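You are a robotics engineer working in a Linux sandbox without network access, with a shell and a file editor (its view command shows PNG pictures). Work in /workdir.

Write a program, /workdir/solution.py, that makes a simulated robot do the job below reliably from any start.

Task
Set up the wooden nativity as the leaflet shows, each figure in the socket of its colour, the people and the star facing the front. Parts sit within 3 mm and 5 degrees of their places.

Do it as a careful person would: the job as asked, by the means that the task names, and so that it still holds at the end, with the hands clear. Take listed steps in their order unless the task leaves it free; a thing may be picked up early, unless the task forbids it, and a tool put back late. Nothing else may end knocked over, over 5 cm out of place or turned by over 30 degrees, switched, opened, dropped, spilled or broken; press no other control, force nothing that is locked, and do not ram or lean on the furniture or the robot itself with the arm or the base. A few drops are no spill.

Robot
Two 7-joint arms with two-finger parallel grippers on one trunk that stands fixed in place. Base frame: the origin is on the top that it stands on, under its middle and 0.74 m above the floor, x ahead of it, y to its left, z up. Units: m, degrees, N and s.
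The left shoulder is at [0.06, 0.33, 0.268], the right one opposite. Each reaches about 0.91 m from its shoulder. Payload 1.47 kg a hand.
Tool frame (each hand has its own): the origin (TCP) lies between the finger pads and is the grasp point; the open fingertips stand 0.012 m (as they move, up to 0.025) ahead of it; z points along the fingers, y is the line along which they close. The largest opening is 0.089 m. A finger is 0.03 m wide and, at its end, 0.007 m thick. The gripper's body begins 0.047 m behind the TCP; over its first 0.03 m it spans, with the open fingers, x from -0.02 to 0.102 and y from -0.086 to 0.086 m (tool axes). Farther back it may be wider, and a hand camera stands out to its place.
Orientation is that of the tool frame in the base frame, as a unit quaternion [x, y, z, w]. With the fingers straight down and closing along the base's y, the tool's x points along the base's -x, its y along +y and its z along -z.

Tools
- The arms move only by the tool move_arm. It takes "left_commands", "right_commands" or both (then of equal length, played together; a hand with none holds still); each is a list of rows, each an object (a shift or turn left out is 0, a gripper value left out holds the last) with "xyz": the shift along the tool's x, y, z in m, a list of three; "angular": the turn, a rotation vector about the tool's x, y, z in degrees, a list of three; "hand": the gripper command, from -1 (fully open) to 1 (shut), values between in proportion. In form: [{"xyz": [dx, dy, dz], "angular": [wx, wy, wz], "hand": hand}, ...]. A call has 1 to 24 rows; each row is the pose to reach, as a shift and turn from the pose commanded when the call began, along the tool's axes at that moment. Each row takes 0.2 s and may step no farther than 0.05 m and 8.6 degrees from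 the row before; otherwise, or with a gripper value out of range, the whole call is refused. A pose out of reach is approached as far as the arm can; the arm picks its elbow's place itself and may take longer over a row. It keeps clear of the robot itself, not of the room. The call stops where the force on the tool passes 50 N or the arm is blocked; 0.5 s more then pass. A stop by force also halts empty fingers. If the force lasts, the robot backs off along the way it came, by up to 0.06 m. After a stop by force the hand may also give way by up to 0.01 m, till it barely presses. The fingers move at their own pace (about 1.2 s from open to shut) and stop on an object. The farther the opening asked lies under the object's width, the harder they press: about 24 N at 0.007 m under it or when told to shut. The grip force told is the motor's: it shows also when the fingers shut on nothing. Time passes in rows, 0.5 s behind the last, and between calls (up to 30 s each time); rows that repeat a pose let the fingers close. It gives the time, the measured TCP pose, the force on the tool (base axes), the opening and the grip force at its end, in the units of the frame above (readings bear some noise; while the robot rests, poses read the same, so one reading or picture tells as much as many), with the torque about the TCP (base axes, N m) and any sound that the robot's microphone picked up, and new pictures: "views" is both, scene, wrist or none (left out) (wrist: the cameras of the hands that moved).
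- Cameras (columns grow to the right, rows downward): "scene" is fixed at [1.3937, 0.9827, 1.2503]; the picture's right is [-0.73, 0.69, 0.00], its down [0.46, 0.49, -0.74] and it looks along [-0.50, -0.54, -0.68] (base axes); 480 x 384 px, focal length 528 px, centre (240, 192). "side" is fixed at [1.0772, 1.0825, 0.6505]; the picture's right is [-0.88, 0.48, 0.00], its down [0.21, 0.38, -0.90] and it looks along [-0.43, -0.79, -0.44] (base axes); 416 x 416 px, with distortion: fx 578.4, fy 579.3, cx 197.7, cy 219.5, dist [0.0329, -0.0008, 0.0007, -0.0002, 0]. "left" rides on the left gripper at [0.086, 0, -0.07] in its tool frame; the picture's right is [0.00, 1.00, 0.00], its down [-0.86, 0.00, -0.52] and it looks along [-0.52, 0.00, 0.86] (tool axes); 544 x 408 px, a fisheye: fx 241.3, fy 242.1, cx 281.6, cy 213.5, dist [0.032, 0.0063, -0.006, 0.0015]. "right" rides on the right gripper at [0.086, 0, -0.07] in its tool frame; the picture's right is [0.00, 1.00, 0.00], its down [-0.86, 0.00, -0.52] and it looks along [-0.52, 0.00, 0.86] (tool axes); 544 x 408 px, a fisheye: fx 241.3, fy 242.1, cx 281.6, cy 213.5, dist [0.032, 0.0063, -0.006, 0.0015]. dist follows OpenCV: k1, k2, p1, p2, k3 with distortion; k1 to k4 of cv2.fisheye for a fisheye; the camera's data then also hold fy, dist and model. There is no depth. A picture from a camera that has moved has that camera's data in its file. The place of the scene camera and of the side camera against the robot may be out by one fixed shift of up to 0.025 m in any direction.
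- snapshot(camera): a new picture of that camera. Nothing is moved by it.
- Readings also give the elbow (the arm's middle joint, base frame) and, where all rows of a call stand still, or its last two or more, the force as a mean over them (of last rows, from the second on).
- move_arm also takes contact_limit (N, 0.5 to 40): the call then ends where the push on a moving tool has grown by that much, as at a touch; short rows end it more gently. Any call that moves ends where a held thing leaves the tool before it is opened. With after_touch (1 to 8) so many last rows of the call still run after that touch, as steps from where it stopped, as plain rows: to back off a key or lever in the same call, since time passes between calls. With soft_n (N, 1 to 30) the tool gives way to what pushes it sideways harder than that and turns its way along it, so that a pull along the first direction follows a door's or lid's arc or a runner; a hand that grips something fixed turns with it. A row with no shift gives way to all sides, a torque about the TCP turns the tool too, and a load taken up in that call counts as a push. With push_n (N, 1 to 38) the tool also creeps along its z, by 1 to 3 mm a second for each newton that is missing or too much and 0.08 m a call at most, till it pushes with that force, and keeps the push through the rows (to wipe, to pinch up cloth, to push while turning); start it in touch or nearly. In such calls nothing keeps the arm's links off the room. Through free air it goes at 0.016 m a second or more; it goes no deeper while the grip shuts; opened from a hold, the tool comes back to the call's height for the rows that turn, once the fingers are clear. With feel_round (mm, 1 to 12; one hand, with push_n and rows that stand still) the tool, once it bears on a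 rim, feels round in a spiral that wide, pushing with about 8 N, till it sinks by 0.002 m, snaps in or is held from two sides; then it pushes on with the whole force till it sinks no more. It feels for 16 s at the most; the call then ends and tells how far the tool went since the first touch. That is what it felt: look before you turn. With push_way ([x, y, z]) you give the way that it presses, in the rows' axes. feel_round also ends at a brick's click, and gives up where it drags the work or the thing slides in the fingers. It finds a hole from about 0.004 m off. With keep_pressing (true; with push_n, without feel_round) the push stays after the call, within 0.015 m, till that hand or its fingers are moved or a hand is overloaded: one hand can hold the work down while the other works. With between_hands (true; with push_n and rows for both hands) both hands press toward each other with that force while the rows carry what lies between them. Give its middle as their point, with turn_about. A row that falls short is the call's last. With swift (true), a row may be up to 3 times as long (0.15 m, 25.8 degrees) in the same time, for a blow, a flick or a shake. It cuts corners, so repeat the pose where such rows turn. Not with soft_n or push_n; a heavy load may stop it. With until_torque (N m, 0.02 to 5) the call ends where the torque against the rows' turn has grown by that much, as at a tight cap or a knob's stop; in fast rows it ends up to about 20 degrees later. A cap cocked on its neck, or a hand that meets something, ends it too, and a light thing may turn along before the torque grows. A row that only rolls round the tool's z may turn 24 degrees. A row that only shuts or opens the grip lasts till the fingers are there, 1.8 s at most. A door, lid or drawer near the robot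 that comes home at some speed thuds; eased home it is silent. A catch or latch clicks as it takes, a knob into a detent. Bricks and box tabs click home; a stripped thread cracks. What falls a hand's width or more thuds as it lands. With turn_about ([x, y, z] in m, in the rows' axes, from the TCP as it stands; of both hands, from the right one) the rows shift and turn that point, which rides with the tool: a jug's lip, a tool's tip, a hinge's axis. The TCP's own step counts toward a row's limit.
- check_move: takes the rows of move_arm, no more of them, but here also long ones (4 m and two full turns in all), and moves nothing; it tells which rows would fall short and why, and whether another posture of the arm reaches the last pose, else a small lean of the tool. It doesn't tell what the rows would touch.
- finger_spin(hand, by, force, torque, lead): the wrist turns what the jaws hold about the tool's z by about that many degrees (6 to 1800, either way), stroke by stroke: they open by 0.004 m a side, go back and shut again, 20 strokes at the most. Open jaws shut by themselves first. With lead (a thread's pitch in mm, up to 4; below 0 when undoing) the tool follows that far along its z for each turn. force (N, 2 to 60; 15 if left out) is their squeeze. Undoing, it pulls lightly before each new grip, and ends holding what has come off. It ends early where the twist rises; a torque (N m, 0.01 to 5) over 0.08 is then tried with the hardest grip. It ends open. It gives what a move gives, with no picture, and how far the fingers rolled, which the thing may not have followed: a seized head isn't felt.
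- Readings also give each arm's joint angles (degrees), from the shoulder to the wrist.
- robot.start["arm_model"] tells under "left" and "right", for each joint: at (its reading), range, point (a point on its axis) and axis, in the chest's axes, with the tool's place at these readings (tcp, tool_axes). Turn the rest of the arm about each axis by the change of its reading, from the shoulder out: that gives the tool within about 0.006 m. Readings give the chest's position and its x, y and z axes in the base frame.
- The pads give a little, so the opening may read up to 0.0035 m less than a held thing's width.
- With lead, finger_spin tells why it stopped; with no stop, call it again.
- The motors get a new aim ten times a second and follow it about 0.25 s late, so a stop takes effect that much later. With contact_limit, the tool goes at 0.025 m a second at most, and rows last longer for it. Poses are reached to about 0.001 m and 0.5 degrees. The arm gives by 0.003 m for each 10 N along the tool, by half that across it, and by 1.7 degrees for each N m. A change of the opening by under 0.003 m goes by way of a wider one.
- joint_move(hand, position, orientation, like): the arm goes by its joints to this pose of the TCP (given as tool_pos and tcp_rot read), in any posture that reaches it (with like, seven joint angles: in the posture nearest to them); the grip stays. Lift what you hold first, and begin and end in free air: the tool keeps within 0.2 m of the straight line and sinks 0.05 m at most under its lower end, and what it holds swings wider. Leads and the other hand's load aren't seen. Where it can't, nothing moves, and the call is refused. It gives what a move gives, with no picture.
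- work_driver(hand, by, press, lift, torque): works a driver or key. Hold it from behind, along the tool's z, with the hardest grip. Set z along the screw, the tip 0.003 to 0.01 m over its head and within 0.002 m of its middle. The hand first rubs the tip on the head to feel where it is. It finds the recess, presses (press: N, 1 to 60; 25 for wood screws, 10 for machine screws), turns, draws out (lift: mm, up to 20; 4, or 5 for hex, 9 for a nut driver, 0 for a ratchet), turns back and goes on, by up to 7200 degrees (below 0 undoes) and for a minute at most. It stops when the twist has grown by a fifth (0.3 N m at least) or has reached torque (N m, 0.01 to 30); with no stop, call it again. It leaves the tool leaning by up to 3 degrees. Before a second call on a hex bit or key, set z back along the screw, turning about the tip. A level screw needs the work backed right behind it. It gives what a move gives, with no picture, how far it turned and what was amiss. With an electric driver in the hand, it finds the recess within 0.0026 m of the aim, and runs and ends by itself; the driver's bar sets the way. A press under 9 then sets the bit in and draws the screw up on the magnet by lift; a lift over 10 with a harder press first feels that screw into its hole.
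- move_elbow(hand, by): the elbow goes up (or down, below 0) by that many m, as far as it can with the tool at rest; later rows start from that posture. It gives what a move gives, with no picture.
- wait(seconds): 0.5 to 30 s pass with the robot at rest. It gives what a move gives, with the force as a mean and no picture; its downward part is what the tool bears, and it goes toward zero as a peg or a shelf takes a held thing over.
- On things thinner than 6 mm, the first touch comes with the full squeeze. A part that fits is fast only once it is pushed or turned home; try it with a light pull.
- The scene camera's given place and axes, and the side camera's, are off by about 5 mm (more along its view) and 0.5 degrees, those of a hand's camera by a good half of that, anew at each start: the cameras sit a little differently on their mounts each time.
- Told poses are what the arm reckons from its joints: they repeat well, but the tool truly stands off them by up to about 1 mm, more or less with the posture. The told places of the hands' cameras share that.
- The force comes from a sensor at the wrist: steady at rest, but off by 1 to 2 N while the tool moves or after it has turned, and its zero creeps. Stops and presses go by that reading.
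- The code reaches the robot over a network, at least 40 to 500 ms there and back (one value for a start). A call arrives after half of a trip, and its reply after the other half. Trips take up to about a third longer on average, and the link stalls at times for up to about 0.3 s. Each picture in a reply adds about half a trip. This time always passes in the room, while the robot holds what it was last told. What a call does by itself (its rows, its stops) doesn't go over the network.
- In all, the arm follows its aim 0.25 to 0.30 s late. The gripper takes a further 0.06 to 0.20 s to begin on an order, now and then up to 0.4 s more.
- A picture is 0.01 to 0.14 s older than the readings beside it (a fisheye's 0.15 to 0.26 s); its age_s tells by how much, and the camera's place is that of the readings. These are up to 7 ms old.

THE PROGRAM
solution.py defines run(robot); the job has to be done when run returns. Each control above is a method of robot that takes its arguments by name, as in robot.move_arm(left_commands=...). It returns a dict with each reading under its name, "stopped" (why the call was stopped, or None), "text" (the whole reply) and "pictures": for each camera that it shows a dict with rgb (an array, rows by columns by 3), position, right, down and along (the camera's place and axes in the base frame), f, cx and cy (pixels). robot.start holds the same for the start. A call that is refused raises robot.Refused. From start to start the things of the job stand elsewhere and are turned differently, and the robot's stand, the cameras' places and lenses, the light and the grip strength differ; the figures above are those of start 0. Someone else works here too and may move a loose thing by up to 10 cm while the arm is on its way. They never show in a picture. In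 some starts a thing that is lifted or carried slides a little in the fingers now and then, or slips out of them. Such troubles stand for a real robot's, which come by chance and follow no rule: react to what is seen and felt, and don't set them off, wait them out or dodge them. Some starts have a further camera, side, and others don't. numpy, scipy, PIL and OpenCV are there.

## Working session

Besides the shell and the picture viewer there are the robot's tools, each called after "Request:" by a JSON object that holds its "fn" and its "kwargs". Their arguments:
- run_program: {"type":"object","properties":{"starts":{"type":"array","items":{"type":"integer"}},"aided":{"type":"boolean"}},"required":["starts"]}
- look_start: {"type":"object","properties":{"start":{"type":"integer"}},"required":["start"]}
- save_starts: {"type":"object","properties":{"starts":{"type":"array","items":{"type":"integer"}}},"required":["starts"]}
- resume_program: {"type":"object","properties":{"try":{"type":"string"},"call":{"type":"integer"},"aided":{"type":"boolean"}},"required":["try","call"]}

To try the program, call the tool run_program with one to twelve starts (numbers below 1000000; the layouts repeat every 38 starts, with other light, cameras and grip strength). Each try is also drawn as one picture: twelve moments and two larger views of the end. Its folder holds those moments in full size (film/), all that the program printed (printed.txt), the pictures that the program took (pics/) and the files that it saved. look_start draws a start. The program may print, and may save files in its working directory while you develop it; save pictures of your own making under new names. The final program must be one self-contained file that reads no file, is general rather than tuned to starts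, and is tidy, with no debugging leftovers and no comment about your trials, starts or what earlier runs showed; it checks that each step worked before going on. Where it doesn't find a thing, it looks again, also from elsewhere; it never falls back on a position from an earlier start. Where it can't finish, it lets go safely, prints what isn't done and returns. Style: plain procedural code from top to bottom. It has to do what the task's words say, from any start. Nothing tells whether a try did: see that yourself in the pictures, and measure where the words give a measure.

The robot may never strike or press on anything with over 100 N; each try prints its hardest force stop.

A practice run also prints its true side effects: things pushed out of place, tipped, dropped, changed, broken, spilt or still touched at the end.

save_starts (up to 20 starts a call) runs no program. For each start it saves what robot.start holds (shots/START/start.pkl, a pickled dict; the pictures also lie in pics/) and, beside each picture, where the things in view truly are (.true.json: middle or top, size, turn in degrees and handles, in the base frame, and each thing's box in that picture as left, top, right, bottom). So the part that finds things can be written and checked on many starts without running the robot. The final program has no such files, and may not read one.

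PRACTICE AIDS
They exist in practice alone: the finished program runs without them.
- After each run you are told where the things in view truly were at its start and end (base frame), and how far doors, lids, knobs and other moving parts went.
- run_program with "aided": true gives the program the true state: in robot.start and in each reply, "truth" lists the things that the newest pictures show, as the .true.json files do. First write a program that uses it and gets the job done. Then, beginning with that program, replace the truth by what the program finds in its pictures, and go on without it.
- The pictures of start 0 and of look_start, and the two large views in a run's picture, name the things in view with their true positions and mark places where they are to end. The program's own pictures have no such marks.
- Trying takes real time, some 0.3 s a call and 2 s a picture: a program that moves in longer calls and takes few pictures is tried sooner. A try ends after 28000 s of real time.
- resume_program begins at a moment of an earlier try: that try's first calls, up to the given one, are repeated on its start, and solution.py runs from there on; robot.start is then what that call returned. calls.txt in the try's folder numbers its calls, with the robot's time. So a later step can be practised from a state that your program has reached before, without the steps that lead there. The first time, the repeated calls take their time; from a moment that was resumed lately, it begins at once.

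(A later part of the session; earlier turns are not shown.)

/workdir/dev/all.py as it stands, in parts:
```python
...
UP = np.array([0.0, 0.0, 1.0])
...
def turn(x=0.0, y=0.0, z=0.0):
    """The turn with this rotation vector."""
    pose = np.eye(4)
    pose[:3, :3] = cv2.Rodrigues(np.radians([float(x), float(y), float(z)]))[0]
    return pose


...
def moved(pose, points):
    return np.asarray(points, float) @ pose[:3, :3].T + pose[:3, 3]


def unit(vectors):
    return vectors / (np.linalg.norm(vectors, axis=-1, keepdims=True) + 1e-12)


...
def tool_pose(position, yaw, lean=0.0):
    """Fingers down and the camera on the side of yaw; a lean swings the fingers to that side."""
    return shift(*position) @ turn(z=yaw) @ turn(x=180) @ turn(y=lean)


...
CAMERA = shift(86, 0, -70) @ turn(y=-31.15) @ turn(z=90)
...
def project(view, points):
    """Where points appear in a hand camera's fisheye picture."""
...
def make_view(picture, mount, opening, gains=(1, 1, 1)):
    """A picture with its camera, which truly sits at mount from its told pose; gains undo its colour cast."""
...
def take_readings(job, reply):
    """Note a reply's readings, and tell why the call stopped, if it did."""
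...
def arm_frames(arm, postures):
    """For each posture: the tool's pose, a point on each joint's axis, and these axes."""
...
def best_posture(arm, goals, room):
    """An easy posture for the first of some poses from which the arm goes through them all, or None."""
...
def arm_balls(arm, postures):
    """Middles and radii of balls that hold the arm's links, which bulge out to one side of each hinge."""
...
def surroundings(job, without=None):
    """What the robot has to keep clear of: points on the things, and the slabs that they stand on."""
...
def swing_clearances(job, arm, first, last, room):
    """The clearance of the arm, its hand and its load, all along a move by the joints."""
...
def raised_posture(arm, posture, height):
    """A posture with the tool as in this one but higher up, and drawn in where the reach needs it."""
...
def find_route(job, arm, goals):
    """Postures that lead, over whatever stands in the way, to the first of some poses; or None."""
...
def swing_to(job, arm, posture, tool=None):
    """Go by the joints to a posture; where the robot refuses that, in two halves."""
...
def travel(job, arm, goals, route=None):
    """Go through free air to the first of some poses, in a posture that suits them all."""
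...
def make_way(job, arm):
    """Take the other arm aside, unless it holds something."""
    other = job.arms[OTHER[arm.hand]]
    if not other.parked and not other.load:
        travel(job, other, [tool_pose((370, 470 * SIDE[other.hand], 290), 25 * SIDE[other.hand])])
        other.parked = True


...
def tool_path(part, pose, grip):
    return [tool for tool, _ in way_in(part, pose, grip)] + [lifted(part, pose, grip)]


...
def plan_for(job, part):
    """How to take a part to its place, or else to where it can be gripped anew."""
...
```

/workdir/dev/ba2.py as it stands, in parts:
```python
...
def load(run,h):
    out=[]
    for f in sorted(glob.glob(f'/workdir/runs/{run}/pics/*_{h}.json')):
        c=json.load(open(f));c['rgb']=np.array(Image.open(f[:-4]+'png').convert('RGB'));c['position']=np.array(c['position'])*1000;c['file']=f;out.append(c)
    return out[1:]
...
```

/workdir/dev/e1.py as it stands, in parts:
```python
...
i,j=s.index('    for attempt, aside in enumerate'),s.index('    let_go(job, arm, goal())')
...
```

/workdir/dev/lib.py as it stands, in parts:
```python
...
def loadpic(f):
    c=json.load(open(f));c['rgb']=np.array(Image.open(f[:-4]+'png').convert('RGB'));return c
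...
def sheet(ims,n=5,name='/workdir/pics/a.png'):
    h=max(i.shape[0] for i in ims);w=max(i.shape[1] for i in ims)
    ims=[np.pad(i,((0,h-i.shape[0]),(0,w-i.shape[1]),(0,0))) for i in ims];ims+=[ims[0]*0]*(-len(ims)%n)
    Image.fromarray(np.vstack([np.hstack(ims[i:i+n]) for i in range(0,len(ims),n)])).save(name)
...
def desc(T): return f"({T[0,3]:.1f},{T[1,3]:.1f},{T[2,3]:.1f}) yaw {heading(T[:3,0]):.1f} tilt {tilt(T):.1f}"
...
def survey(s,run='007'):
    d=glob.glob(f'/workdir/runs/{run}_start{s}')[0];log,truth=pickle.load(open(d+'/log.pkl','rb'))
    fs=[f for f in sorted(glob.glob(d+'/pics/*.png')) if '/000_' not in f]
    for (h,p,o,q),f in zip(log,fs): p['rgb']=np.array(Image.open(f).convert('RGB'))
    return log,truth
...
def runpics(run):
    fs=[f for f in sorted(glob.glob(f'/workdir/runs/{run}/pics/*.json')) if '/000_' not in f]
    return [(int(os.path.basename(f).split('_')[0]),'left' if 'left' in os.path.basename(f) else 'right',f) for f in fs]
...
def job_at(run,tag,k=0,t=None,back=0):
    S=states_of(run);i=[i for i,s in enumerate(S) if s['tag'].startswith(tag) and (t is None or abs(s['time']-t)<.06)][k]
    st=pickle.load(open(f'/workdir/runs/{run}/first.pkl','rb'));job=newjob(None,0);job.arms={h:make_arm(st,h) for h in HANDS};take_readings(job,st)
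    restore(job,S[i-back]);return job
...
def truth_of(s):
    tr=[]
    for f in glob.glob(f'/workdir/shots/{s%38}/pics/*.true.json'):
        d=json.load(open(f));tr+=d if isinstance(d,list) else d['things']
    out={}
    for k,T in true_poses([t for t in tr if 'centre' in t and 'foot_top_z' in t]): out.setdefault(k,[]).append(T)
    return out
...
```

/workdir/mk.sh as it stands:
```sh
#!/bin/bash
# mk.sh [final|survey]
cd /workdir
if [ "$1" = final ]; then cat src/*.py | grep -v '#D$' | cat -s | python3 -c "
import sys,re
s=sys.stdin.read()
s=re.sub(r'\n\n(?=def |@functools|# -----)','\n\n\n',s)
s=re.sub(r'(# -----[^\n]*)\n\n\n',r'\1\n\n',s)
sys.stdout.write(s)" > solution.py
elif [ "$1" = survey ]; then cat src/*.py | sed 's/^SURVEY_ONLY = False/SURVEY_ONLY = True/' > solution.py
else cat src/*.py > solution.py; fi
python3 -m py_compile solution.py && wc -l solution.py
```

```bash
cd /workdir && cat > /tmp/b.py <<'E'
exec(open('/workdir/dev/lib.py').read())
job=job_at('025_start174','plan right',t=755.0)
part=job.things['roof'];t=time.time();plan=plan_for(job,part);print(time.time()-t,plan.arm.hand,plan.grip.pose[:3,3],plan.final)
arm=plan.arm;print(arm.joints,arm.tool[:3,3],arm.opening)
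o=job.arms['left'];print(o.tool[:3,3],o.joints,o.parked)
goals=tool_path(part,part.pose,plan.grip)
print(goals[0][:3,3],desc(part.pose))
for room in (surroundings(job,part),surroundings(job)):
    p=best_posture(arm,goals,room);print(p)
if p is not None:
  for h in (150,210,280,350):
    s,e=raised_posture(arm,arm.joints,h),raised_posture(arm,p,h)
    print(h,s,e,arm_frames(arm,e)[0][0][:3,3])
    for a,b in ((arm.joints,s),(s,e),(e,p)): print(swing_clearances(job,arm,a,b,room).round())
E
timeout 300 python3 /tmp/b.py
```

```text
2.7673213481903076 right [-107.84   43.39    3.  ] True
[ 20.4  29.  -27.7  94.9  15.1  60.  -12.1] [ 644.1 -354.1  147.1] 24.400000000000002
[369.9 470.1 289.9] [-24.  -27.1  -0.4 132.4   0.1  74.7   0.8] True
[ 565.68 -480.05   93.38] (615.6,-353.8,28.0) yaw 89.4 tilt 0.0
[-60.31  39.16  29.88 102.11  35.46  66.86 -38.87]
[-60.31  39.16  29.88 102.11  35.46  66.86 -38.87]
150 [ 20.38  28.81 -27.7   94.72  14.96  60.34 -12.01] [-60.71  32.81  29.89 101.49  37.19  72.42 -35.72] [ 565.66 -480.05  149.99]
[27. 27.]
[27. 26. 24. 22. 20. 19. 17. 16. 14. 13. 12. 10.  9.  8.  7.  6.  4.  3.  2.  1.  1. -0. -1. -1. -2. -2. -2. -2. -2. -2. -2. -2. -1. -0.  0.  1.  2.  3.  4.  5.  6.  8.  9. 10. 12. 13. 15. 16. 18.
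 19. 21. 23.]
[23. 23. 24. 24. 24.]
210 [ 19.81  25.42 -27.71  89.26  12.4   68.54 -10.32] [-61.2   27.32  29.9   99.16  38.63  78.61 -31.82] [ 565.35 -480.22  209.72]
[27. 28. 28. 29. 29. 30.]
[30. 28. 27. 25. 23. 22. 20. 19. 17. 16. 15. 13. 12. 11. 10.  9.  8.  7.  5.  5.  4.  3.  2.  2.  1.  1.  0.  0.  0.  0.  0.  1.  1.  1.  2.  2.  3.  4.  5.  6.  7.  8.  9. 10. 11. 13. 14. 16. 17.
 19. 20. 22.]
[22. 22. 22. 23. 23. 23. 24. 24. 24.]
280 [ 18.61  24.02 -27.71  79.51  11.12  79.32  -9.25] [-61.58  22.9   29.91  93.94  39.94  86.07 -26.46] [ 565.67 -480.04  280.  ]
[27. 27. 28. 28. 28. 29. 29. 29. 29. 30. 30.]
[30. 28. 27. 25. 24. 22. 21. 20. 18. 17. 16. 15. 13. 12. 11. 10.  9.  8.  7.  6.  5.  5.  4.  3.  3.  2.  2.  2.  2.  2.  2.  2.  2.  2.  3.  3.  4.  5.  5.  6.  7.  8.  9. 10. 11. 12. 14. 15. 16.
 18. 19. 21.]
[21. 21. 21. 21. 22. 22. 22. 23. 23. 23. 23. 24. 24. 24.]
350 [ 16.05  26.16 -27.72  64.7   11.84  91.91  -8.96] [-61.63  20.74  29.92  86.14  40.98  93.47 -20.21] [ 565.57 -479.98  349.96]
[27. 27. 27. 27. 27. 27. 26. 26. 26. 26. 26. 26. 26. 26. 26. 26. 25.]
[25. 24. 23. 21. 20. 19. 18. 17. 15. 14. 13. 12. 11. 10.  9.  9.  8.  7.  6.  5.  5.  4.  4.  3.  3.  2.  2.  2.  2.  2.  2.  2.  2.  2.  3.  3.  4.  4.  5.  5.  6.  7.  8.  9. 10. 11. 12. 13. 14.
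 15. 16. 17. 19. 20.]
[20. 20. 20. 21. 21. 21. 22. 22. 22. 22. 23. 23. 23. 23. 24. 24. 24. 24.]
```

```bash
cd /workdir && cat > /tmp/a.py <<'E'
exec(open('/workdir/dev/lib.py').read())
job=job_at('025_start170','search plinth')
arm=job.arms['left'];room=surroundings(job);goal=tool_pose((370,470,290),25)
for q in ([-24,-27,0,132,0,75,1],arm.joints,[20,10,0,100,0,75,1],[-10,10,0,100,0,75,1],[-40,10,0,100,0,75,1],[40,10,0,100,0,75,1]):
    m,r=arm_balls(arm,np.array(q,float));d,i=room.tree.query(m[0]);print(q,(d-r).round(),m[0][0],room.cloud[i[0]])
print(truth_of(170).keys())
for f in glob.glob('/workdir/shots/18/pics/*scene*.true.json'):
    d=json.load(open(f));d=d if isinstance(d,list) else d['things']
    for t in d:
        if 'leaf' in t['name']: print(t)
job=job_at('025_start174','plan right',t=755.0)
arm=job.arms['right'];room=surroundings(job);print(desc(job.things['leaflet'].pose))
a=np.array([ 20.38,28.81,-27.7,94.72,14.96,60.34,-12.01]);b=np.array([-60.71,32.81,29.89,101.49,37.19,72.42,-35.72])
for s in (0,.25,.5,.75,1):
    m,r=arm_balls(arm,a+s*(b-a));d,i=room.tree.query(m[0]);print((d-r).round(),m[0][0],room.cloud[i[0]])
E
timeout 300 python3 /tmp/a.py; grep -n "leaflet" src/20_shapes.py src/40_find.py
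```

```text
[-24, -27, 0, 132, 0, 75, 1] [ 13.  70. 134. 173. 212. 245. 290. 304. 308. 299. 301. 308. 331. 351. 363. 337. 357. 378. 398. 413.] [ 65.18 253.41 320.11] [105.78 223.34 270.07]
[  6.3   8.2  -1.  103.9  11.8  81.9  37.1] [ 22.  70. 128. 167. 205. 225. 272. 299. 313. 317. 331. 343. 367. 391. 410. 395. 395. 424. 451. 470.] [ 60.61 257.52 325.9 ] [105.78 223.34 270.07]
[20, 10, 0, 100, 0, 75, 1] [ 32.  72. 123. 161. 200. 216. 259. 287. 302. 306. 317. 330. 359. 383. 397. 364. 377. 399. 419. 434.] [ 45.14 258.87 325.61] [105.78 223.34 270.07]
[-10, 10, 0, 100, 0, 75, 1] [ 13.  68. 131. 170. 209. 232. 282. 314. 331. 340. 360. 378. 411. 439. 459. 436. 460. 483. 503. 518.] [ 82.72 260.86 325.61] [105.78 223.34 270.07]
[-40, 10, 0, 100, 0, 75, 1] [ 23.  78. 140. 179. 218. 250. 299. 337. 359. 374. 400. 421. 456. 487. 511. 489. 524. 543. 560. 572.] [114.27 281.39 325.61] [105.78 223.34 270.07]
[40, 10, 0, 100, 0, 75, 1] [ 52.  83. 120. 157. 196. 208. 244. 270. 286. 282. 281. 284. 303. 317. 318. 277. 267. 290. 313. 330.] [ 21.71 268.31 325.61] [105.78 223.34 270.07]
dict_keys(['plinth', 'wall', 'fence', 'post', 'roof', 'gable', 'star', 'mother', 'father', 'angel', 'red king', 'green king', 'purple king', 'llama'])
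(280.3,-55.0,-0.0) yaw 90.5 tilt 0.0
[ 21.  47.  82. 122. 163. 183. 227. 263. 284. 298. 321. 336. 360. 343. 313. 298. 229. 269. 307. 334.] [  61.59 -252.68  319.35] [ 123.68 -250.8   270.07]
[  2.  42.  91. 131. 171. 194. 238. 273. 294. 307. 329. 341. 334. 305. 271. 271. 184. 223. 259. 286.] [  89.19 -257.95  318.85] [ 123.68 -250.8   270.07]
[ -8.  46. 103. 144. 184. 208. 253. 287. 307. 319. 340. 330. 286. 257. 235. 253. 162. 201. 237. 265.] [ 113.19 -272.76  318.33] [ 123.81 -266.3   270.07]
[ -2.  58. 118. 159. 200. 224. 269. 302. 322. 333. 347. 308. 262. 230. 203. 231. 175. 203. 226. 244.] [ 130.41 -295.23  317.8 ] [ 123.81 -266.3   270.07]
[ 17.  76. 132. 174. 215. 241. 284. 318. 337. 347. 352. 312. 265. 233. 203. 229. 171. 193. 217. 236.] [ 138.53 -322.47  317.25] [ 123.81 -266.3   270.07]
src/20_shapes.py:293:def leaflet():
src/20_shapes.py:302:        "plinth": plinth(), "leaflet": leaflet(), "rack": rack(),
src/40_find.py:252:def search_leaflet(shape, left_views, right_views):
src/40_find.py:253:    """Find the leaflet, which the arms have to clear: the slope on whose print both hands agree."""
src/40_find.py:269:    search_leaflet.info = score, pose, [f.support for f in fits]  #D
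```

```bash
cd /workdir && sed -n '/^def search_leaflet/,/^def /p' src/40_find.py; ls shots/18/pics shots/22/pics
```

```text
def search_leaflet(shape, left_views, right_views):
    """Find the leaflet, which the arms have to clear: the slope on whose print both hands agree."""
    for view in left_views + right_views:
        view.pattern = pattern(view.light, view.clear, (2.5, 8))
    sheet = moved(turn(x=-LEAFLET_LEAN), np.mgrid[-440:441:10, :1, 20:270:10].T[:, 0])

    def agreement(x, yaw):
        pose = shift(x) @ turn(z=yaw)
        left, right = (np.mean([sample(view.pattern, project(view, moved(pose, sheet))) for view in views], 0)
                       for views in (left_views, right_views))
        along = np.convolve((left * right).mean(0), np.ones(42) / 42, "same")
        return along.max(), pose @ shift(sheet[0, along.argmax(), 0])

    score, pose = max((agreement(x, yaw) for x in range(140, 460, 5) for yaw in range(44, 137, 2)),
                      key=lambda guess: guess[0])
    fits = [fit(shape, pose @ shift(aside), left_views + right_views, (6, 1, 0, 0, 0, 1), frame=pose)
            for aside in range(-42, 43, 7)]
    search_leaflet.info = score, pose, [f.support for f in fits]  #D
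    return max(fits, key=lambda found: found.support).pose if score > 0.06 else None


shots/18/pics:
000_left.json
000_left.png
000_left.true.json
000_right.json
000_right.png
000_right.true.json
000_scene.json
000_scene.png
000_scene.true.json
000_side.json
000_side.png
000_side.true.json

shots/22/pics:
000_left.json
000_left.png
000_left.true.json
000_right.json
000_right.png
000_right.true.json
000_scene.json
000_scene.png
000_scene.true.json
000_side.json
000_side.png
000_side.true.json
```

```bash
cd /workdir && sed -n 285,300p src/20_shapes.py; grep -n "LEAFLET_LEAN" src/*.py | head -2; cat > /tmp/a.py <<'E'
exec(open('/workdir/dev/lib.py').read())
ims=[]
for run,L,h in (('025_start174',22,'right'),('025_start170',18,'left')):
  job=job_at(run,'search plinth');st=pickle.load(open(f'/workdir/shots/{L}/start.pkl','rb'));take_readings(job,st)
  print(st[h+'_joint angles'])
  for cam in ('scene','side'):
    if cam not in st['pictures']: continue
    p=st['pictures'][cam];R=np.array([p['right'],p['down'],p['along']]);o=np.array(p['position'])*1000
    def pr(X): 
        c=(np.atleast_2d(X)-o)@R.T;return c[:,:2]/c[:,2:]*p['f']+[p['cx'],p['cy']],c[:,2]
    z=4;im=cv2.resize(np.array(p['rgb']),None,fx=z,fy=z,interpolation=cv2.INTER_CUBIC)
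    lf=job.things['leaflet']
    for q in pr(moved(lf.pose,[(-210,158,271),(210,158,271),(-210,0,0),(210,0,0)]))[0]: cv2.circle(im,tuple((q*z).astype(int)),4,(255,0,0),-1)
    m,r=arm_balls(job.arms[h],job.arms[h].joints)
    for mm,rr in zip(m[0][:3],r):
        q,d=pr(mm);cv2.circle(im,tuple((q[0]*z).astype(int)),int(rr/d[0]*p['f']*z),(0,255,0),1)
    c=(pr(job.arms[h].points[1])[0][0]*z).astype(int);ims.append(im[max(c[1]-300,0):c[1]+300,max(c[0]-300,0):c[0]+300])
sheet(ims,2)
E
timeout 300 python3 /tmp/a.py
```

```text
    return shape


def rack():
    """The tray of the stable's parts, with its rack and with the block under the roof."""
    return make_shape([block(x0, x1, y0, y1, 0, top, "tray") for x0, x1, y0, y1, top in SLABS["rack"]])


def leaflet():
    sheet = block(-210, 210, 0, 2, 7, 313, "paper")
    return make_shape([[(moved(turn(x=-LEAFLET_LEAN), corners), *paints) for corners, *paints in sheet]])


def all_shapes():
    hat = [(0, 60), (12, 60), (12, 62), (7, 62), (6.3, 67), (0, 67)]
    cap = [(0, 57), (9.2, 57), (7.9, 63), (2, 70), (0, 70)]
src/20_shapes.py:36:LEAFLET_LEAN = 30
src/20_shapes.py:295:    return make_shape([[(moved(turn(x=-LEAFLET_LEAN), corners), *paints) for corners, *paints in sheet]])
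[103.7, -33.6, -67.6, 117.4, -31.5, 78.6, -133.1]
[76.4, -38.7, -55.0, 119.6, -30.9, 85.8, -149.1]
```

View /workdir/pics/a.png

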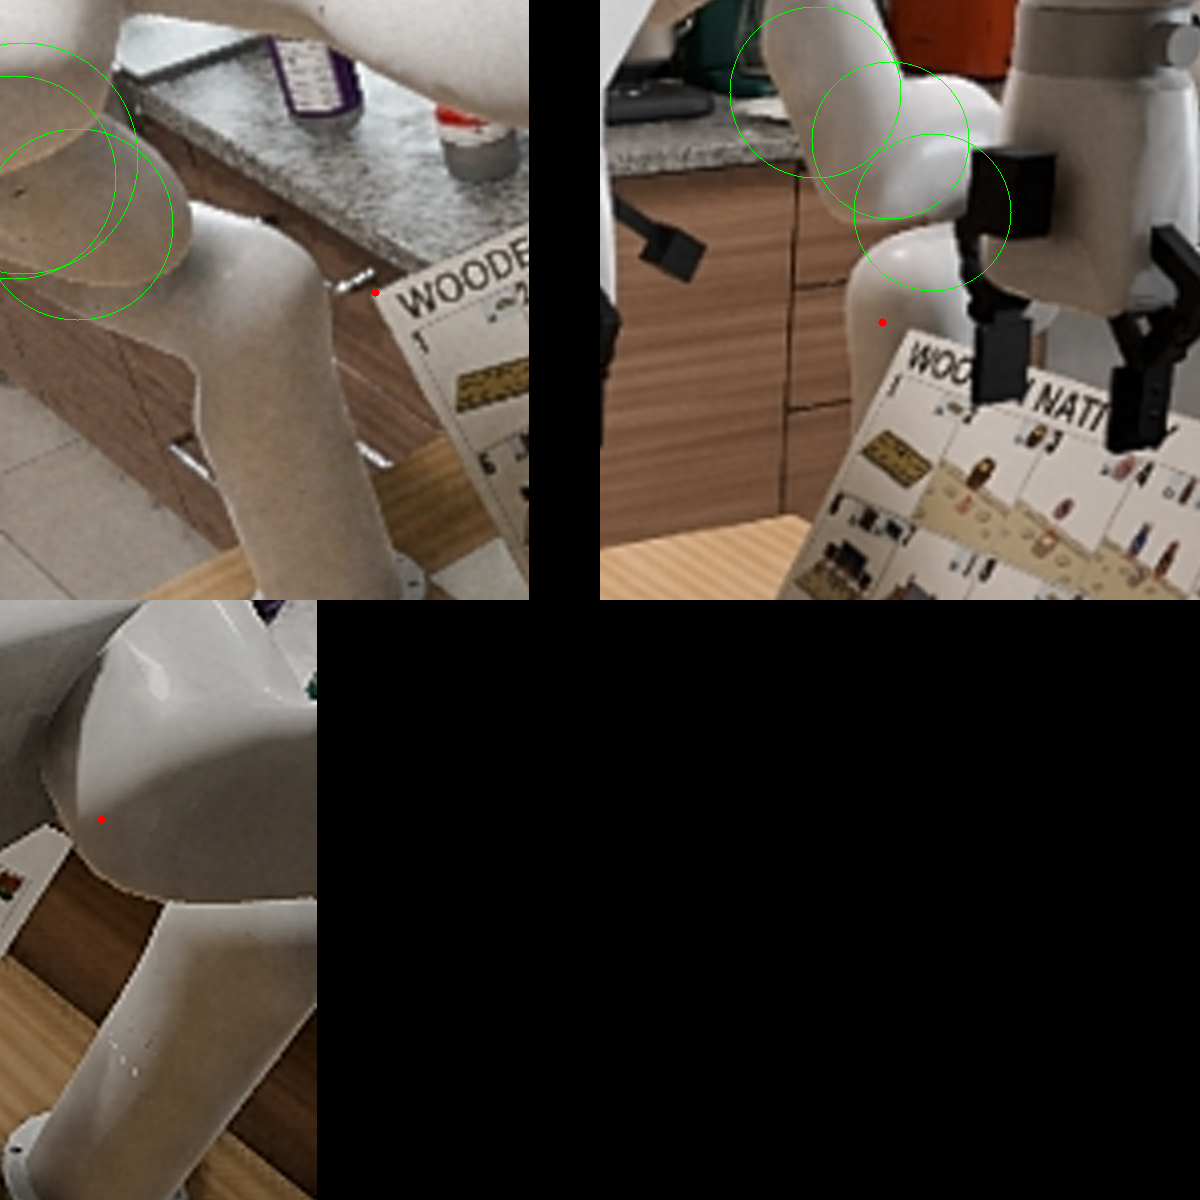

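```bash
cd /workdir && cat > /tmp/a.py <<'E'
exec(open('/workdir/dev/lib.py').read())
out={}
for f in sorted(glob.glob('/workdir/runs/*/survey.pkl')):
    run=f.split('/')[-2];s=int(run.split('start')[1].split('_')[0])
    if int(run[:3])<17: continue
    T=pickle.load(open(f,'rb'))[0].get('leaflet')
    if T is None: continue
    edge=moved(T,[(x,157,271) for x in range(-210,211,5)])
    d=[np.linalg.norm(edge[:,:2]-(60,330*k),axis=1).min() for k in (1,-1)]
    out.setdefault(s%38,set()).add((round(min(d)),'LR'[int(np.argmin(d))]))
for k in sorted(out): print(k,sorted(out[k]))
E
timeout 300 python3 /tmp/a.py; grep "travel right" runs/025_start174/log.txt | sed 's/.*\] \[ */[/' | awk '{print $1,$2}' | tr '\n' ' '; cat dev/exp.sh; cat rs.py
```

```text
6 [(158, 'R')]
7 [(123, 'R')]
8 [(143, 'L')]
9 [(123, 'R')]
10 [(125, 'L')]
11 [(140, 'R')]
12 [(141, 'R')]
13 [(115, 'L')]
14 [(146, 'R')]
15 [(143, 'R')]
17 [(150, 'L')]
19 [(141, 'R')]
21 [(146, 'R'), (154, 'R')]
22 [(91, 'R')]
23 [(171, 'R')]
29 [(139, 'L'), (140, 'L')]
30 [(165, 'L')]
[4. 1. [5. 8. [35. 11. [20. 23. [34. 16. [35. 17. [15. 12. [26. 18. [12. 8. [2. -17. [-24. -22. [-24. -27. [2. 5. [29. 38. [2. 3. [-24. -27. [26. 32. [-24. -27. [-4. -14. [0. -21. [39. -4. [39. 2. [39. 5. [3. -8. [3. -2. [9. -11. [26. -7. [26. -8. [26. -3. [31. -14. [20. -1. [29. 6. [49. 13. [49. 20. [49. 19. [49. 22. [50. 15. [31. 5. [12. -6. [28. 2. [28. 6. [27. 2. [28. 2. [12. -11. [12. -7. [8. -14. [41. 16. [41. 21. [38. 18. [39. 19. [22. 29. [22. 29. [22. 29. [22. 29. [22. 29. [-24. -27. [19. 17. [-24. -27. [9. 9. [42. 45. [8. 8. [-24. -27. [34. 33. [-24. -27. [22. 29. [34. 33. [-24. -27. #!/bin/bash
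# exp.sh RUN STATE file : builds solution.py that restores a state and then runs file's experiment(job)
cd /workdir; ./mk.sh >/dev/null
sed -i "s/^RESUME = None/RESUME = ('$1', $2)/; s/^    if RESUME: globals()\[\"survey\"\].*/    return experiment(job)/" solution.py
cat $3 >> solution.py; python3 -m py_compile solution.py
#!/usr/bin/env python3
# rs.py RUN "===== part 0" [only,names]: builds solution.py to resume there, prints the call number
import sys,pickle,subprocess,re
run,tag=sys.argv[1:3]
f=open(f'/workdir/runs/{run}/states.pkl','rb');S=[]
while f.peek(1):S.append(pickle.load(f))
i=next(i for i,s in enumerate(S) if s['tag']=='===== '+tag)
calls=[(int(l.split()[0]),float(l.split()[1])) for l in open(f'/workdir/runs/{run}/calls.txt') if l.split()[0].isdigit() and 'snapshot' not in l]
n=[c for c,t in calls if t<=S[i]['time']+.06][-1]
subprocess.run('/workdir/mk.sh');s=open('/workdir/solution.py').read()
names=re.findall(r'^    \("([a-z ]+)", "',s,re.M);name=tag.rsplit(' ',1)[0]
only=sys.argv[3].split(',') if len(sys.argv)>3 else names[names.index(name):]
s=s.replace('\nRESUME = None',f'\nRESUME = {(run,i)}').replace('\nONLY = None',f'\nONLY = {only}')
open('/workdir/solution.py','w').write(s);print('call',n)
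```

```bash
cd /workdir && cat > /tmp/e.py <<'E'

def experiment(job):
    R,L=job.arms['right'],job.arms['left'];job.spare=0
    make_way(job,L)
    swing_to(job,L,np.array([-24.,-20,0,100,0,100,0]))
    eye=np.array([230,-170,480.]);target=np.array([110,-280,280.])
    best=None
    for yaw in range(0,360,15):
        for lean in range(-60,61,10):
            t=tool_pose((0,0,0),yaw,lean);t[:3,3]=eye-(t@CAMERA)[:3,3]
            c=(t@CAMERA)[:3,2]@unit(target-eye)
            if c>.93 and t[2,3]>370 and (best is None or t[1,3]>best[0]) and find_route(job,L,[t]): best=t[1,3],t
    print(best)
    if best: travel(job,L,[best[1]])
    for q in ([-24,0,0,100,0,80,0],[-35,0,0,100,0,80,0],[-45,0,0,100,0,80,0],[-60,0,0,100,0,80,0],[-60,40,0,60,0,80,0],[-45,40,0,60,0,80,0],[-30,40,0,60,0,80,0],[-15,40,0,60,0,80,0]):
        try: swing_to(job,R,np.array(q,float))
        except Exception as e: print(e)
        print(R.joints)
        job.robot.wait(seconds=.5);job.robot.snapshot(camera='left')
E
./rs.py 025_start174 "manger 0"; python3 - <<'E'
import pickle
f=open('/workdir/runs/025_start174/states.pkl','rb');S=[]
while f.peek(1):S.append(pickle.load(f))
print([i for i,s in enumerate(S) if s['tag']=='===== manger 0'])
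E
```

```text
2085 solution.py
call 68
[50]
```

```bash
cd /workdir && dev/exp.sh 025_start174 50 /tmp/e.py && sed -i 's/^    make_way(job,L)$/    R.parked=False; make_way(job,L)/' solution.py
```

```text
(no output)
```

Request:
{"fn": "resume_program", "kwargs": {"try": "025_start174", "call": 68}}

```text
start 174: the program ran to its end; ended at 146 s after 28 calls; force stops 0; side effects: none; picture: runs/026_start174/film.png
truly, at the start (base frame, m): nativity plinth middle [0.491, -0.038, 0.01], turned 90.0 degrees; painted back wall middle [0.431, -0.355, 0.057], turned 90.0 degrees; little fence middle [0.481, -0.405, 0.036], turned 90.0 degrees; stable post middle [0.455, -0.465, 0.066], turned 90.0 degrees; little fence middle [0.481, -0.305, 0.036], turned 90.0 degrees; stable post middle [0.455, -0.245, 0.066], turned 90.0 degrees; straw roof middle [0.618, -0.355, 0.031], turned 90.0 degrees; flowered gable middle [0.429, -0.582, 0.027], turned 174.0 degrees; gilt star middle [0.531, -0.255, 0.03], turned 90.0 degrees; mother figure middle [0.503, 0.268, 0.042], turned 97.0 degrees; father figure middle [0.434, 0.335, 0.042], turned 97.0 degrees; angel figure middle [0.452, 0.186, 0.042], turned 97.0 degrees; red king figure middle [0.494, 0.343, 0.042], turned 97.0 degrees; green king figure middle [0.444, 0.261, 0.042], turned 97.0 degrees; purple king figure middle [0.513, 0.194, 0.042], turned 97.0 degrees; llama figure middle [0.553, 0.352, 0.044], turned 97.0 degrees
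truly, at the end (base frame, m): nativity plinth middle [0.491, -0.038, 0.01], turned 90.0 degrees; painted back wall middle [0.431, -0.355, 0.057], turned 90.0 degrees; little fence middle [0.481, -0.405, 0.036], turned 90.0 degrees; stable post middle [0.455, -0.465, 0.066], turned 90.0 degrees; little fence middle [0.481, -0.305, 0.036], turned 90.0 degrees; stable post middle [0.455, -0.245, 0.066], turned 90.0 degrees; straw roof middle [0.618, -0.355, 0.031], turned 90.0 degrees; flowered gable middle [0.429, -0.582, 0.027], turned 174.0 degrees; gilt star middle [0.531, -0.255, 0.03], turned 90.0 degrees; mother figure middle [0.503, 0.268, 0.042], turned 97.0 degrees; father figure middle [0.434, 0.335, 0.042], turned 97.0 degrees; angel figure middle [0.452, 0.186, 0.042], turned 97.0 degrees; red king figure middle [0.494, 0.343, 0.042], turned 97.0 degrees; green king figure middle [0.444, 0.261, 0.042], turned 97.0 degrees; purple king figure middle [0.513, 0.194, 0.042], turned 97.0 degrees; llama figure middle [0.553, 0.352, 0.044], turned 97.0 degrees
(np.float64(-174.56085182353252), array([[-4.82962913e-01, -2.58819045e-01, -8.36516304e-01,
         2.12978669e+02],
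       [-1.29409523e-01,  9.65925826e-01, -2.24143868e-01,
        -1.74560852e+02],
       [ 8.66025404e-01,  1.22464680e-16, -5.00000000e-01,
         3.70521815e+02],
       [ 0.00000000e+00,  0.00000000e+00,  0.00000000e+00,
         1.00000000e+00]]))
[-23.7   0.2  -0.4  99.9   0.1  80.    0. ]
[-28.8   0.   -6.1 100.    0.   80.    0. ]
[-33.7   0.1 -11.4  99.9   0.1  80.    0. ]
[-40.8   0.1 -19.1  99.9   0.1  80.1   0. ]
[-59.7  40.   -0.5  60.    0.5  80.   -0.2]
[-44.2  39.9  -1.1  60.1   0.6  79.9  -0.3]
[-29.7  39.9  -0.6  60.2   0.2  79.8  -0.1]
[-15.1  40.    0.1  60.1  -0.1  80.   -0.1]
```

```bash
cd /workdir && cat > /tmp/a.py <<'E'
exec(open('/workdir/dev/lib.py').read())
job=job_at('025_start174','===== manger 0');R=job.arms['right'];ims=[]
Q=[[-23.7,0.2,-0.4],[-28.8,0,-6.1],[-33.7,0.1,-11.4],[-40.8,.1,-19.1],[-59.7,40,-.5],[-44.2,39.9,-1],[-29.7,39.9,-.6],[-15.1,40,0]]
for (c,h,f),q in list(zip(runpics('026_start174')[-8:],Q))[2:]:
    v=make_view(loadpic(f),job.arms['left'].mount,88.8);im=np.ascontiguousarray((v.rgb**.75*255).astype('u1'))
    m,r=arm_balls(R,np.array(q+[100,0,80,0],float))
    for mm,rr in zip(m[0][:2],r):
        d=unit(mm-v.pose[:3,3]);a=unit(np.cross(d,UP));b=np.cross(d,a)
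        for t in np.linspace(0,6.28,60): cv2.circle(im,tuple(project(v,(mm+rr*(a*np.cos(t)+b*np.sin(t)))[None])[0].astype(int)),1,(0,255,0),-1)
    for p in project(v,moved(job.things['leaflet'].pose,[(-210,157,271)])): cv2.circle(im,tuple(p.astype(int)),2,(255,0,0),-1)
    ims.append(im)
sheet(ims,3)
E
timeout 300 python3 /tmp/a.py
```

```text
(no output)
```

View /workdir/pics/a.png

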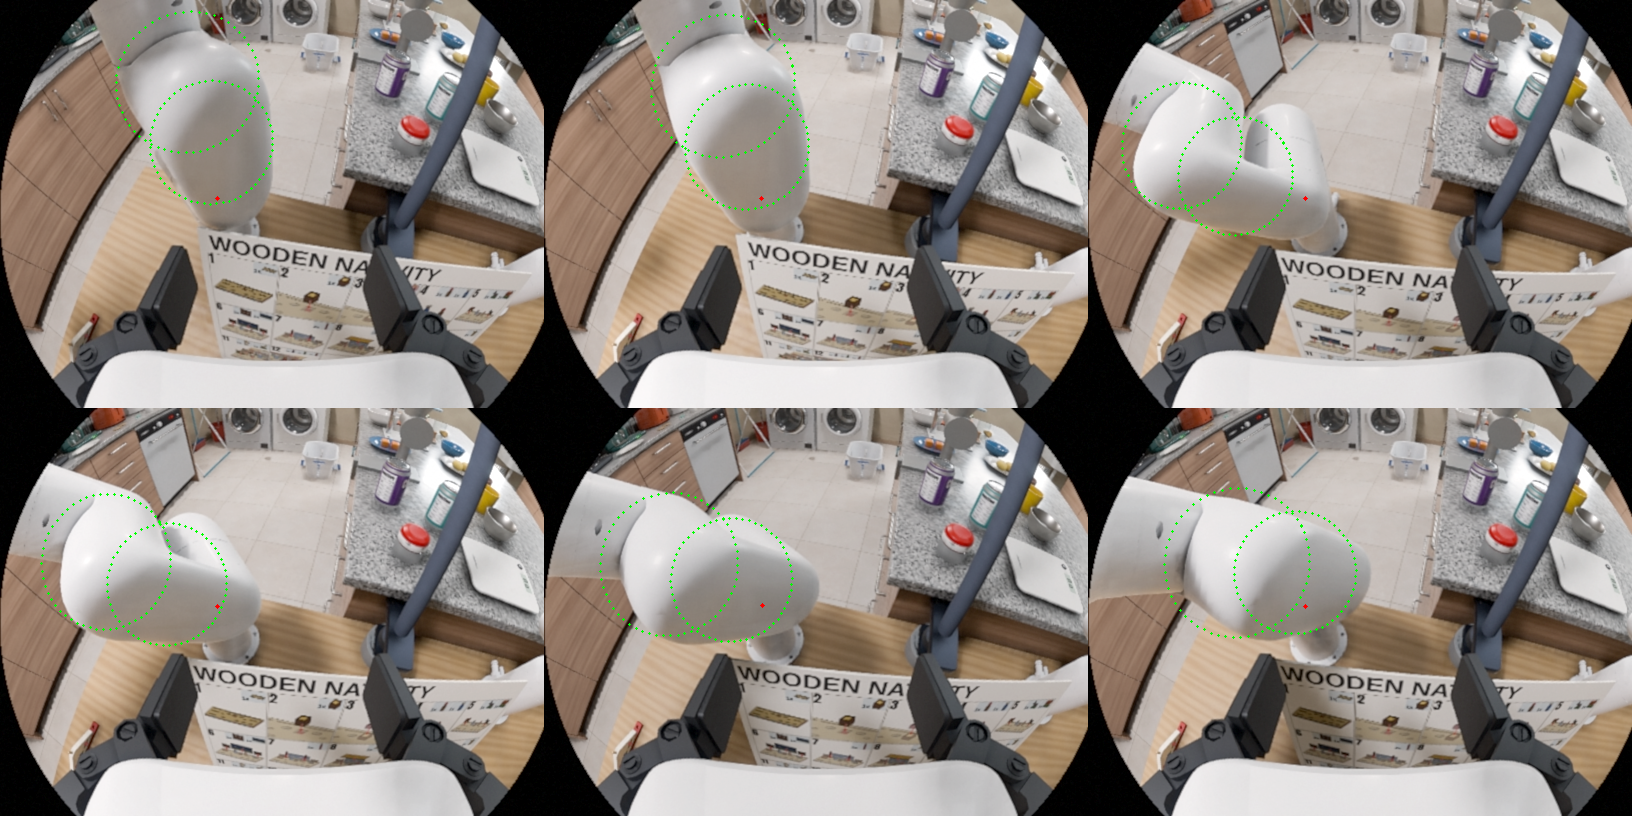

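```bash
cd /workdir && grep -n "^def " src/30_vision.py src/40_find.py | cut -c1-140; cat > /tmp/a.py <<'E'
exec(open('/workdir/dev/lib.py').read())
job=job_at('025_start174','===== manger 0')
c,h,f=runpics('026_start174')[-1];v=make_view(loadpic(f),job.arms['left'].mount,88.8)
lf=job.things['leaflet']
ims=[];vs=[v]+[make_view(loadpic(f),job.arms[h].mount,88.8) for c,h,f in runpics('025_start174')[:4]]
for v in vs:
    im=cv2.resize((v.rgb**.75*255).astype('u1'),None,fx=1.5,fy=1.5,interpolation=cv2.INTER_CUBIC)
    pts=[(x,0,z) for x in range(-210,211,10) for z in (7,313)]+[(x,0,z) for x in (-210,210) for z in range(7,313,10)]
    for p in project(v,moved(lf.pose@turn(x=-30),pts)): cv2.circle(im,tuple((p*1.5).astype(int)),1,(255,0,0),-1)
    ims.append(im)
sheet([ims[0],ims[1],ims[3],ims[4]],2)
E
timeout 300 python3 /tmp/a.py
```

```text
src/30_vision.py:3:def project(view, points):
src/30_vision.py:13:def sample(image, pixels):
src/30_vision.py:19:def nearest_pixels(image, pixels):
src/30_vision.py:25:def look_up(image, pixels):
src/30_vision.py:32:def tint_numbers(rgb):
src/30_vision.py:39:def tint_shares(tints):
src/30_vision.py:45:def paint_shares():
src/30_vision.py:55:def make_view(picture, mount, opening, gains=(1, 1, 1)):
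src/30_vision.py:81:def hidden(eye, points, triangles, slack=0.6):
src/30_vision.py:92:def in_sight(view, shape, pose, points, others):
src/30_vision.py:105:def expected_edges(view, shape, pose, others):
src/30_vision.py:131:def find_edges(view, pose, edges, reach):
src/30_vision.py:156:def match_edges(view, pose, edges, blur):
src/30_vision.py:165:def nudged(pose, frame, change):
src/30_vision.py:170:def edge_slopes(view, pose, edges, frame):
src/30_vision.py:179:def fit(shape, pose, views, play, others=(), frame=None, reaches=(6, 3)):
src/30_vision.py:213:def calibrate(arm, plinth, views, others):
src/40_find.py:3:def in_the_way(job, thing):
src/40_find.py:9:def depth_picture(view, others):
src/40_find.py:29:def colour_clues(shape, view, others):
src/40_find.py:47:def colour_score(shape, poses, clues, count):
src/40_find.py:62:def line_score(shape, poses, clues, count):
src/40_find.py:78:def as_poses(rotations, positions=0):
src/40_find.py:84:def likely_poses(job, thing, clues, area, fallen):
src/40_find.py:142:def turn_to_marks(thing, pose, views, others):
src/40_find.py:164:def is_fallen(pose):
src/40_find.py:168:def refit(job, thing, pose, views, reaches=(5, 3), seated=False):
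src/40_find.py:184:def search(job, thing, views, area=TABLE, fallen=False):
src/40_find.py:224:def pattern(light, clear, blurs):
src/40_find.py:231:def search_plinth(views, yaws=np.arange(0, 360, 1.5), least=0.3):
src/40_find.py:252:def search_leaflet(shape, left_views, right_views):
```

View /workdir/pics/a.png

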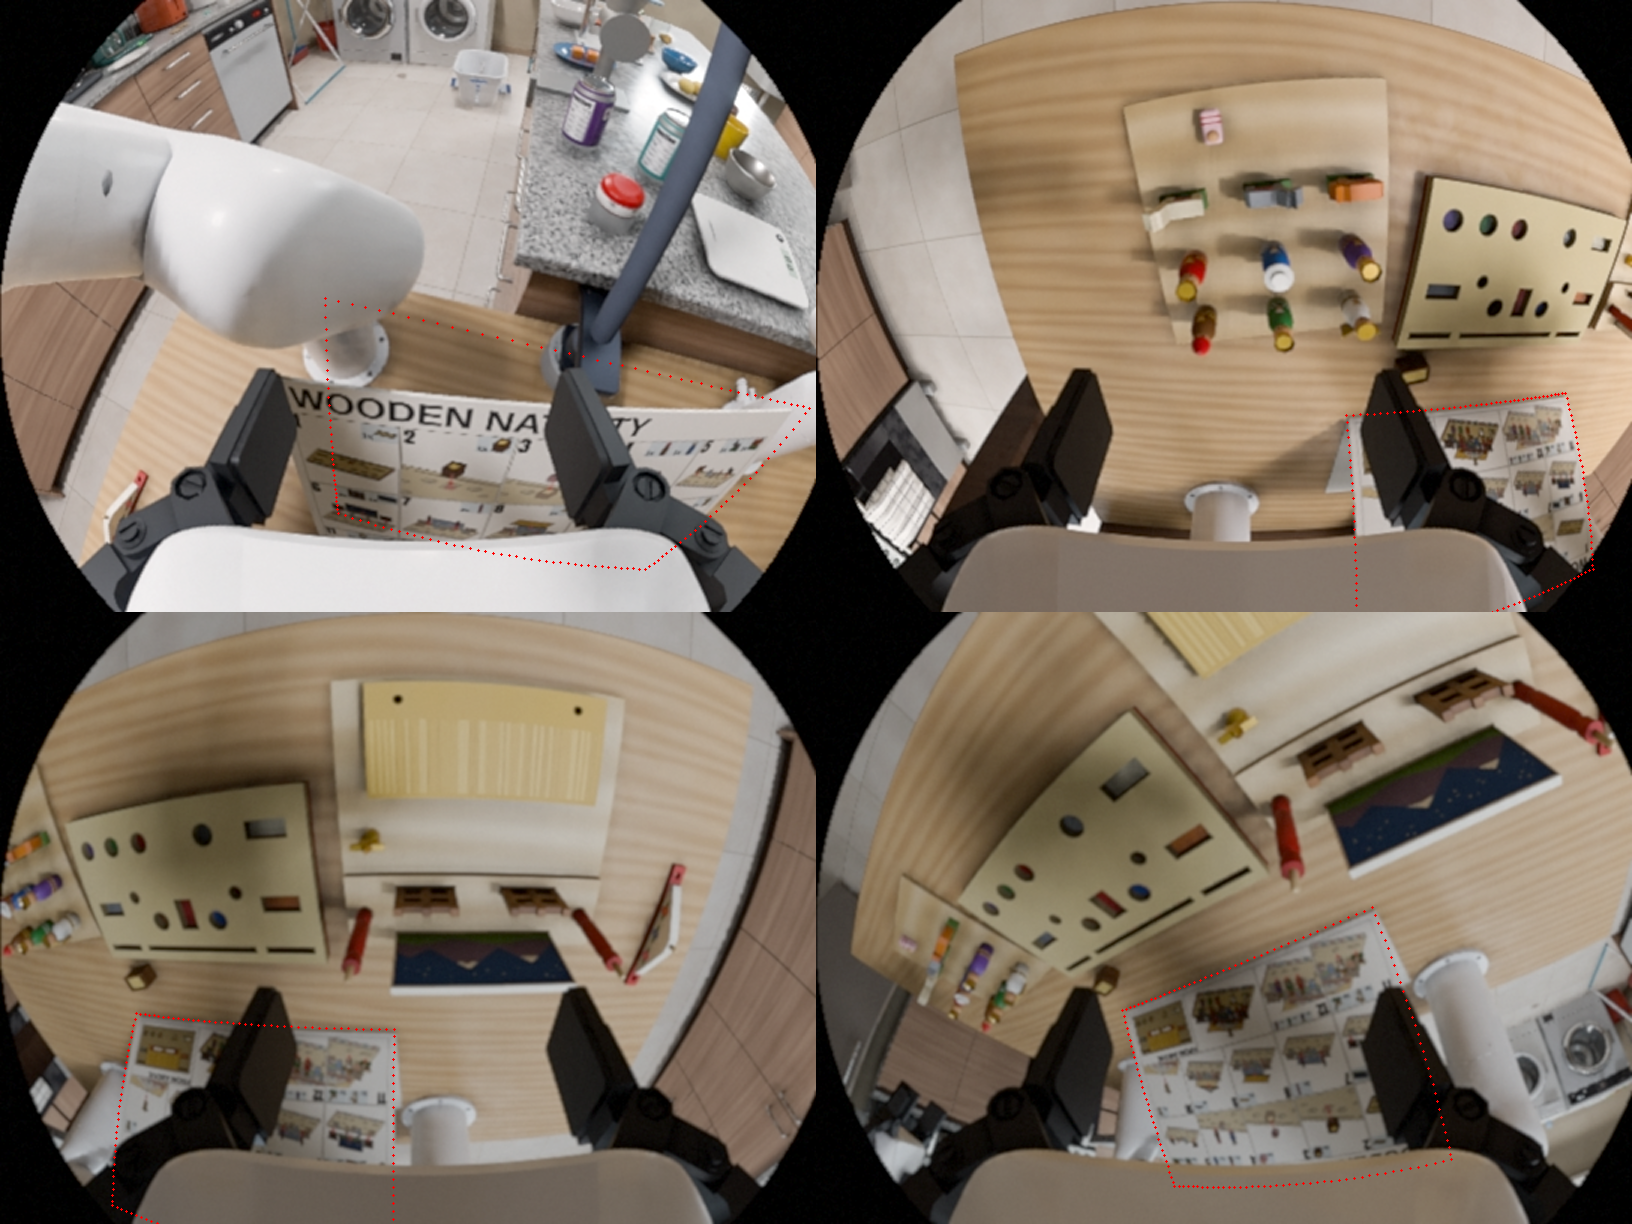

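```bash
cd /workdir && cat > /tmp/a.py <<'E'
exec(open('/workdir/dev/lib.py').read())
job=job_at('025_start174','===== manger 0')
lf=job.things['leaflet']
ims=[];ps=runpics('026_start174')[-8:];p0=runpics('025_start174')
print([(c,h) for c,h,f in p0[:24]])
vs=[make_view(loadpic(f),job.arms[h].mount,88.8) for c,h,f in [p0[6],p0[15],p0[16],ps[0],ps[1],ps[2],ps[3],ps[4],ps[5]]]
for v in vs:
    im=np.ascontiguousarray((v.rgb**.75*255).astype('u1'))
    pts=[(x,0,z) for x in range(-210,211,10) for z in (7,313)]+[(x,0,z) for x in (-210,210) for z in range(7,313,10)]
    for p in project(v,moved(lf.pose@turn(x=-30),pts)): cv2.circle(im,tuple((p).astype(int)),1,(255,0,0),-1)
    ims.append(im)
sheet(ims,3)
E
timeout 300 python3 /tmp/a.py
```

```text
[(4, 'left'), (7, 'left'), (11, 'right'), (15, 'right'), (20, 'right'), (24, 'right'), (27, 'right'), (31, 'right'), (35, 'right'), (38, 'right'), (42, 'right'), (46, 'right'), (50, 'right'), (56, 'left'), (60, 'left'), (63, 'left'), (67, 'left'), (71, 'left'), (75, 'left'), (78, 'left'), (82, 'left'), (86, 'left'), (91, 'left'), (101, 'left')]
```

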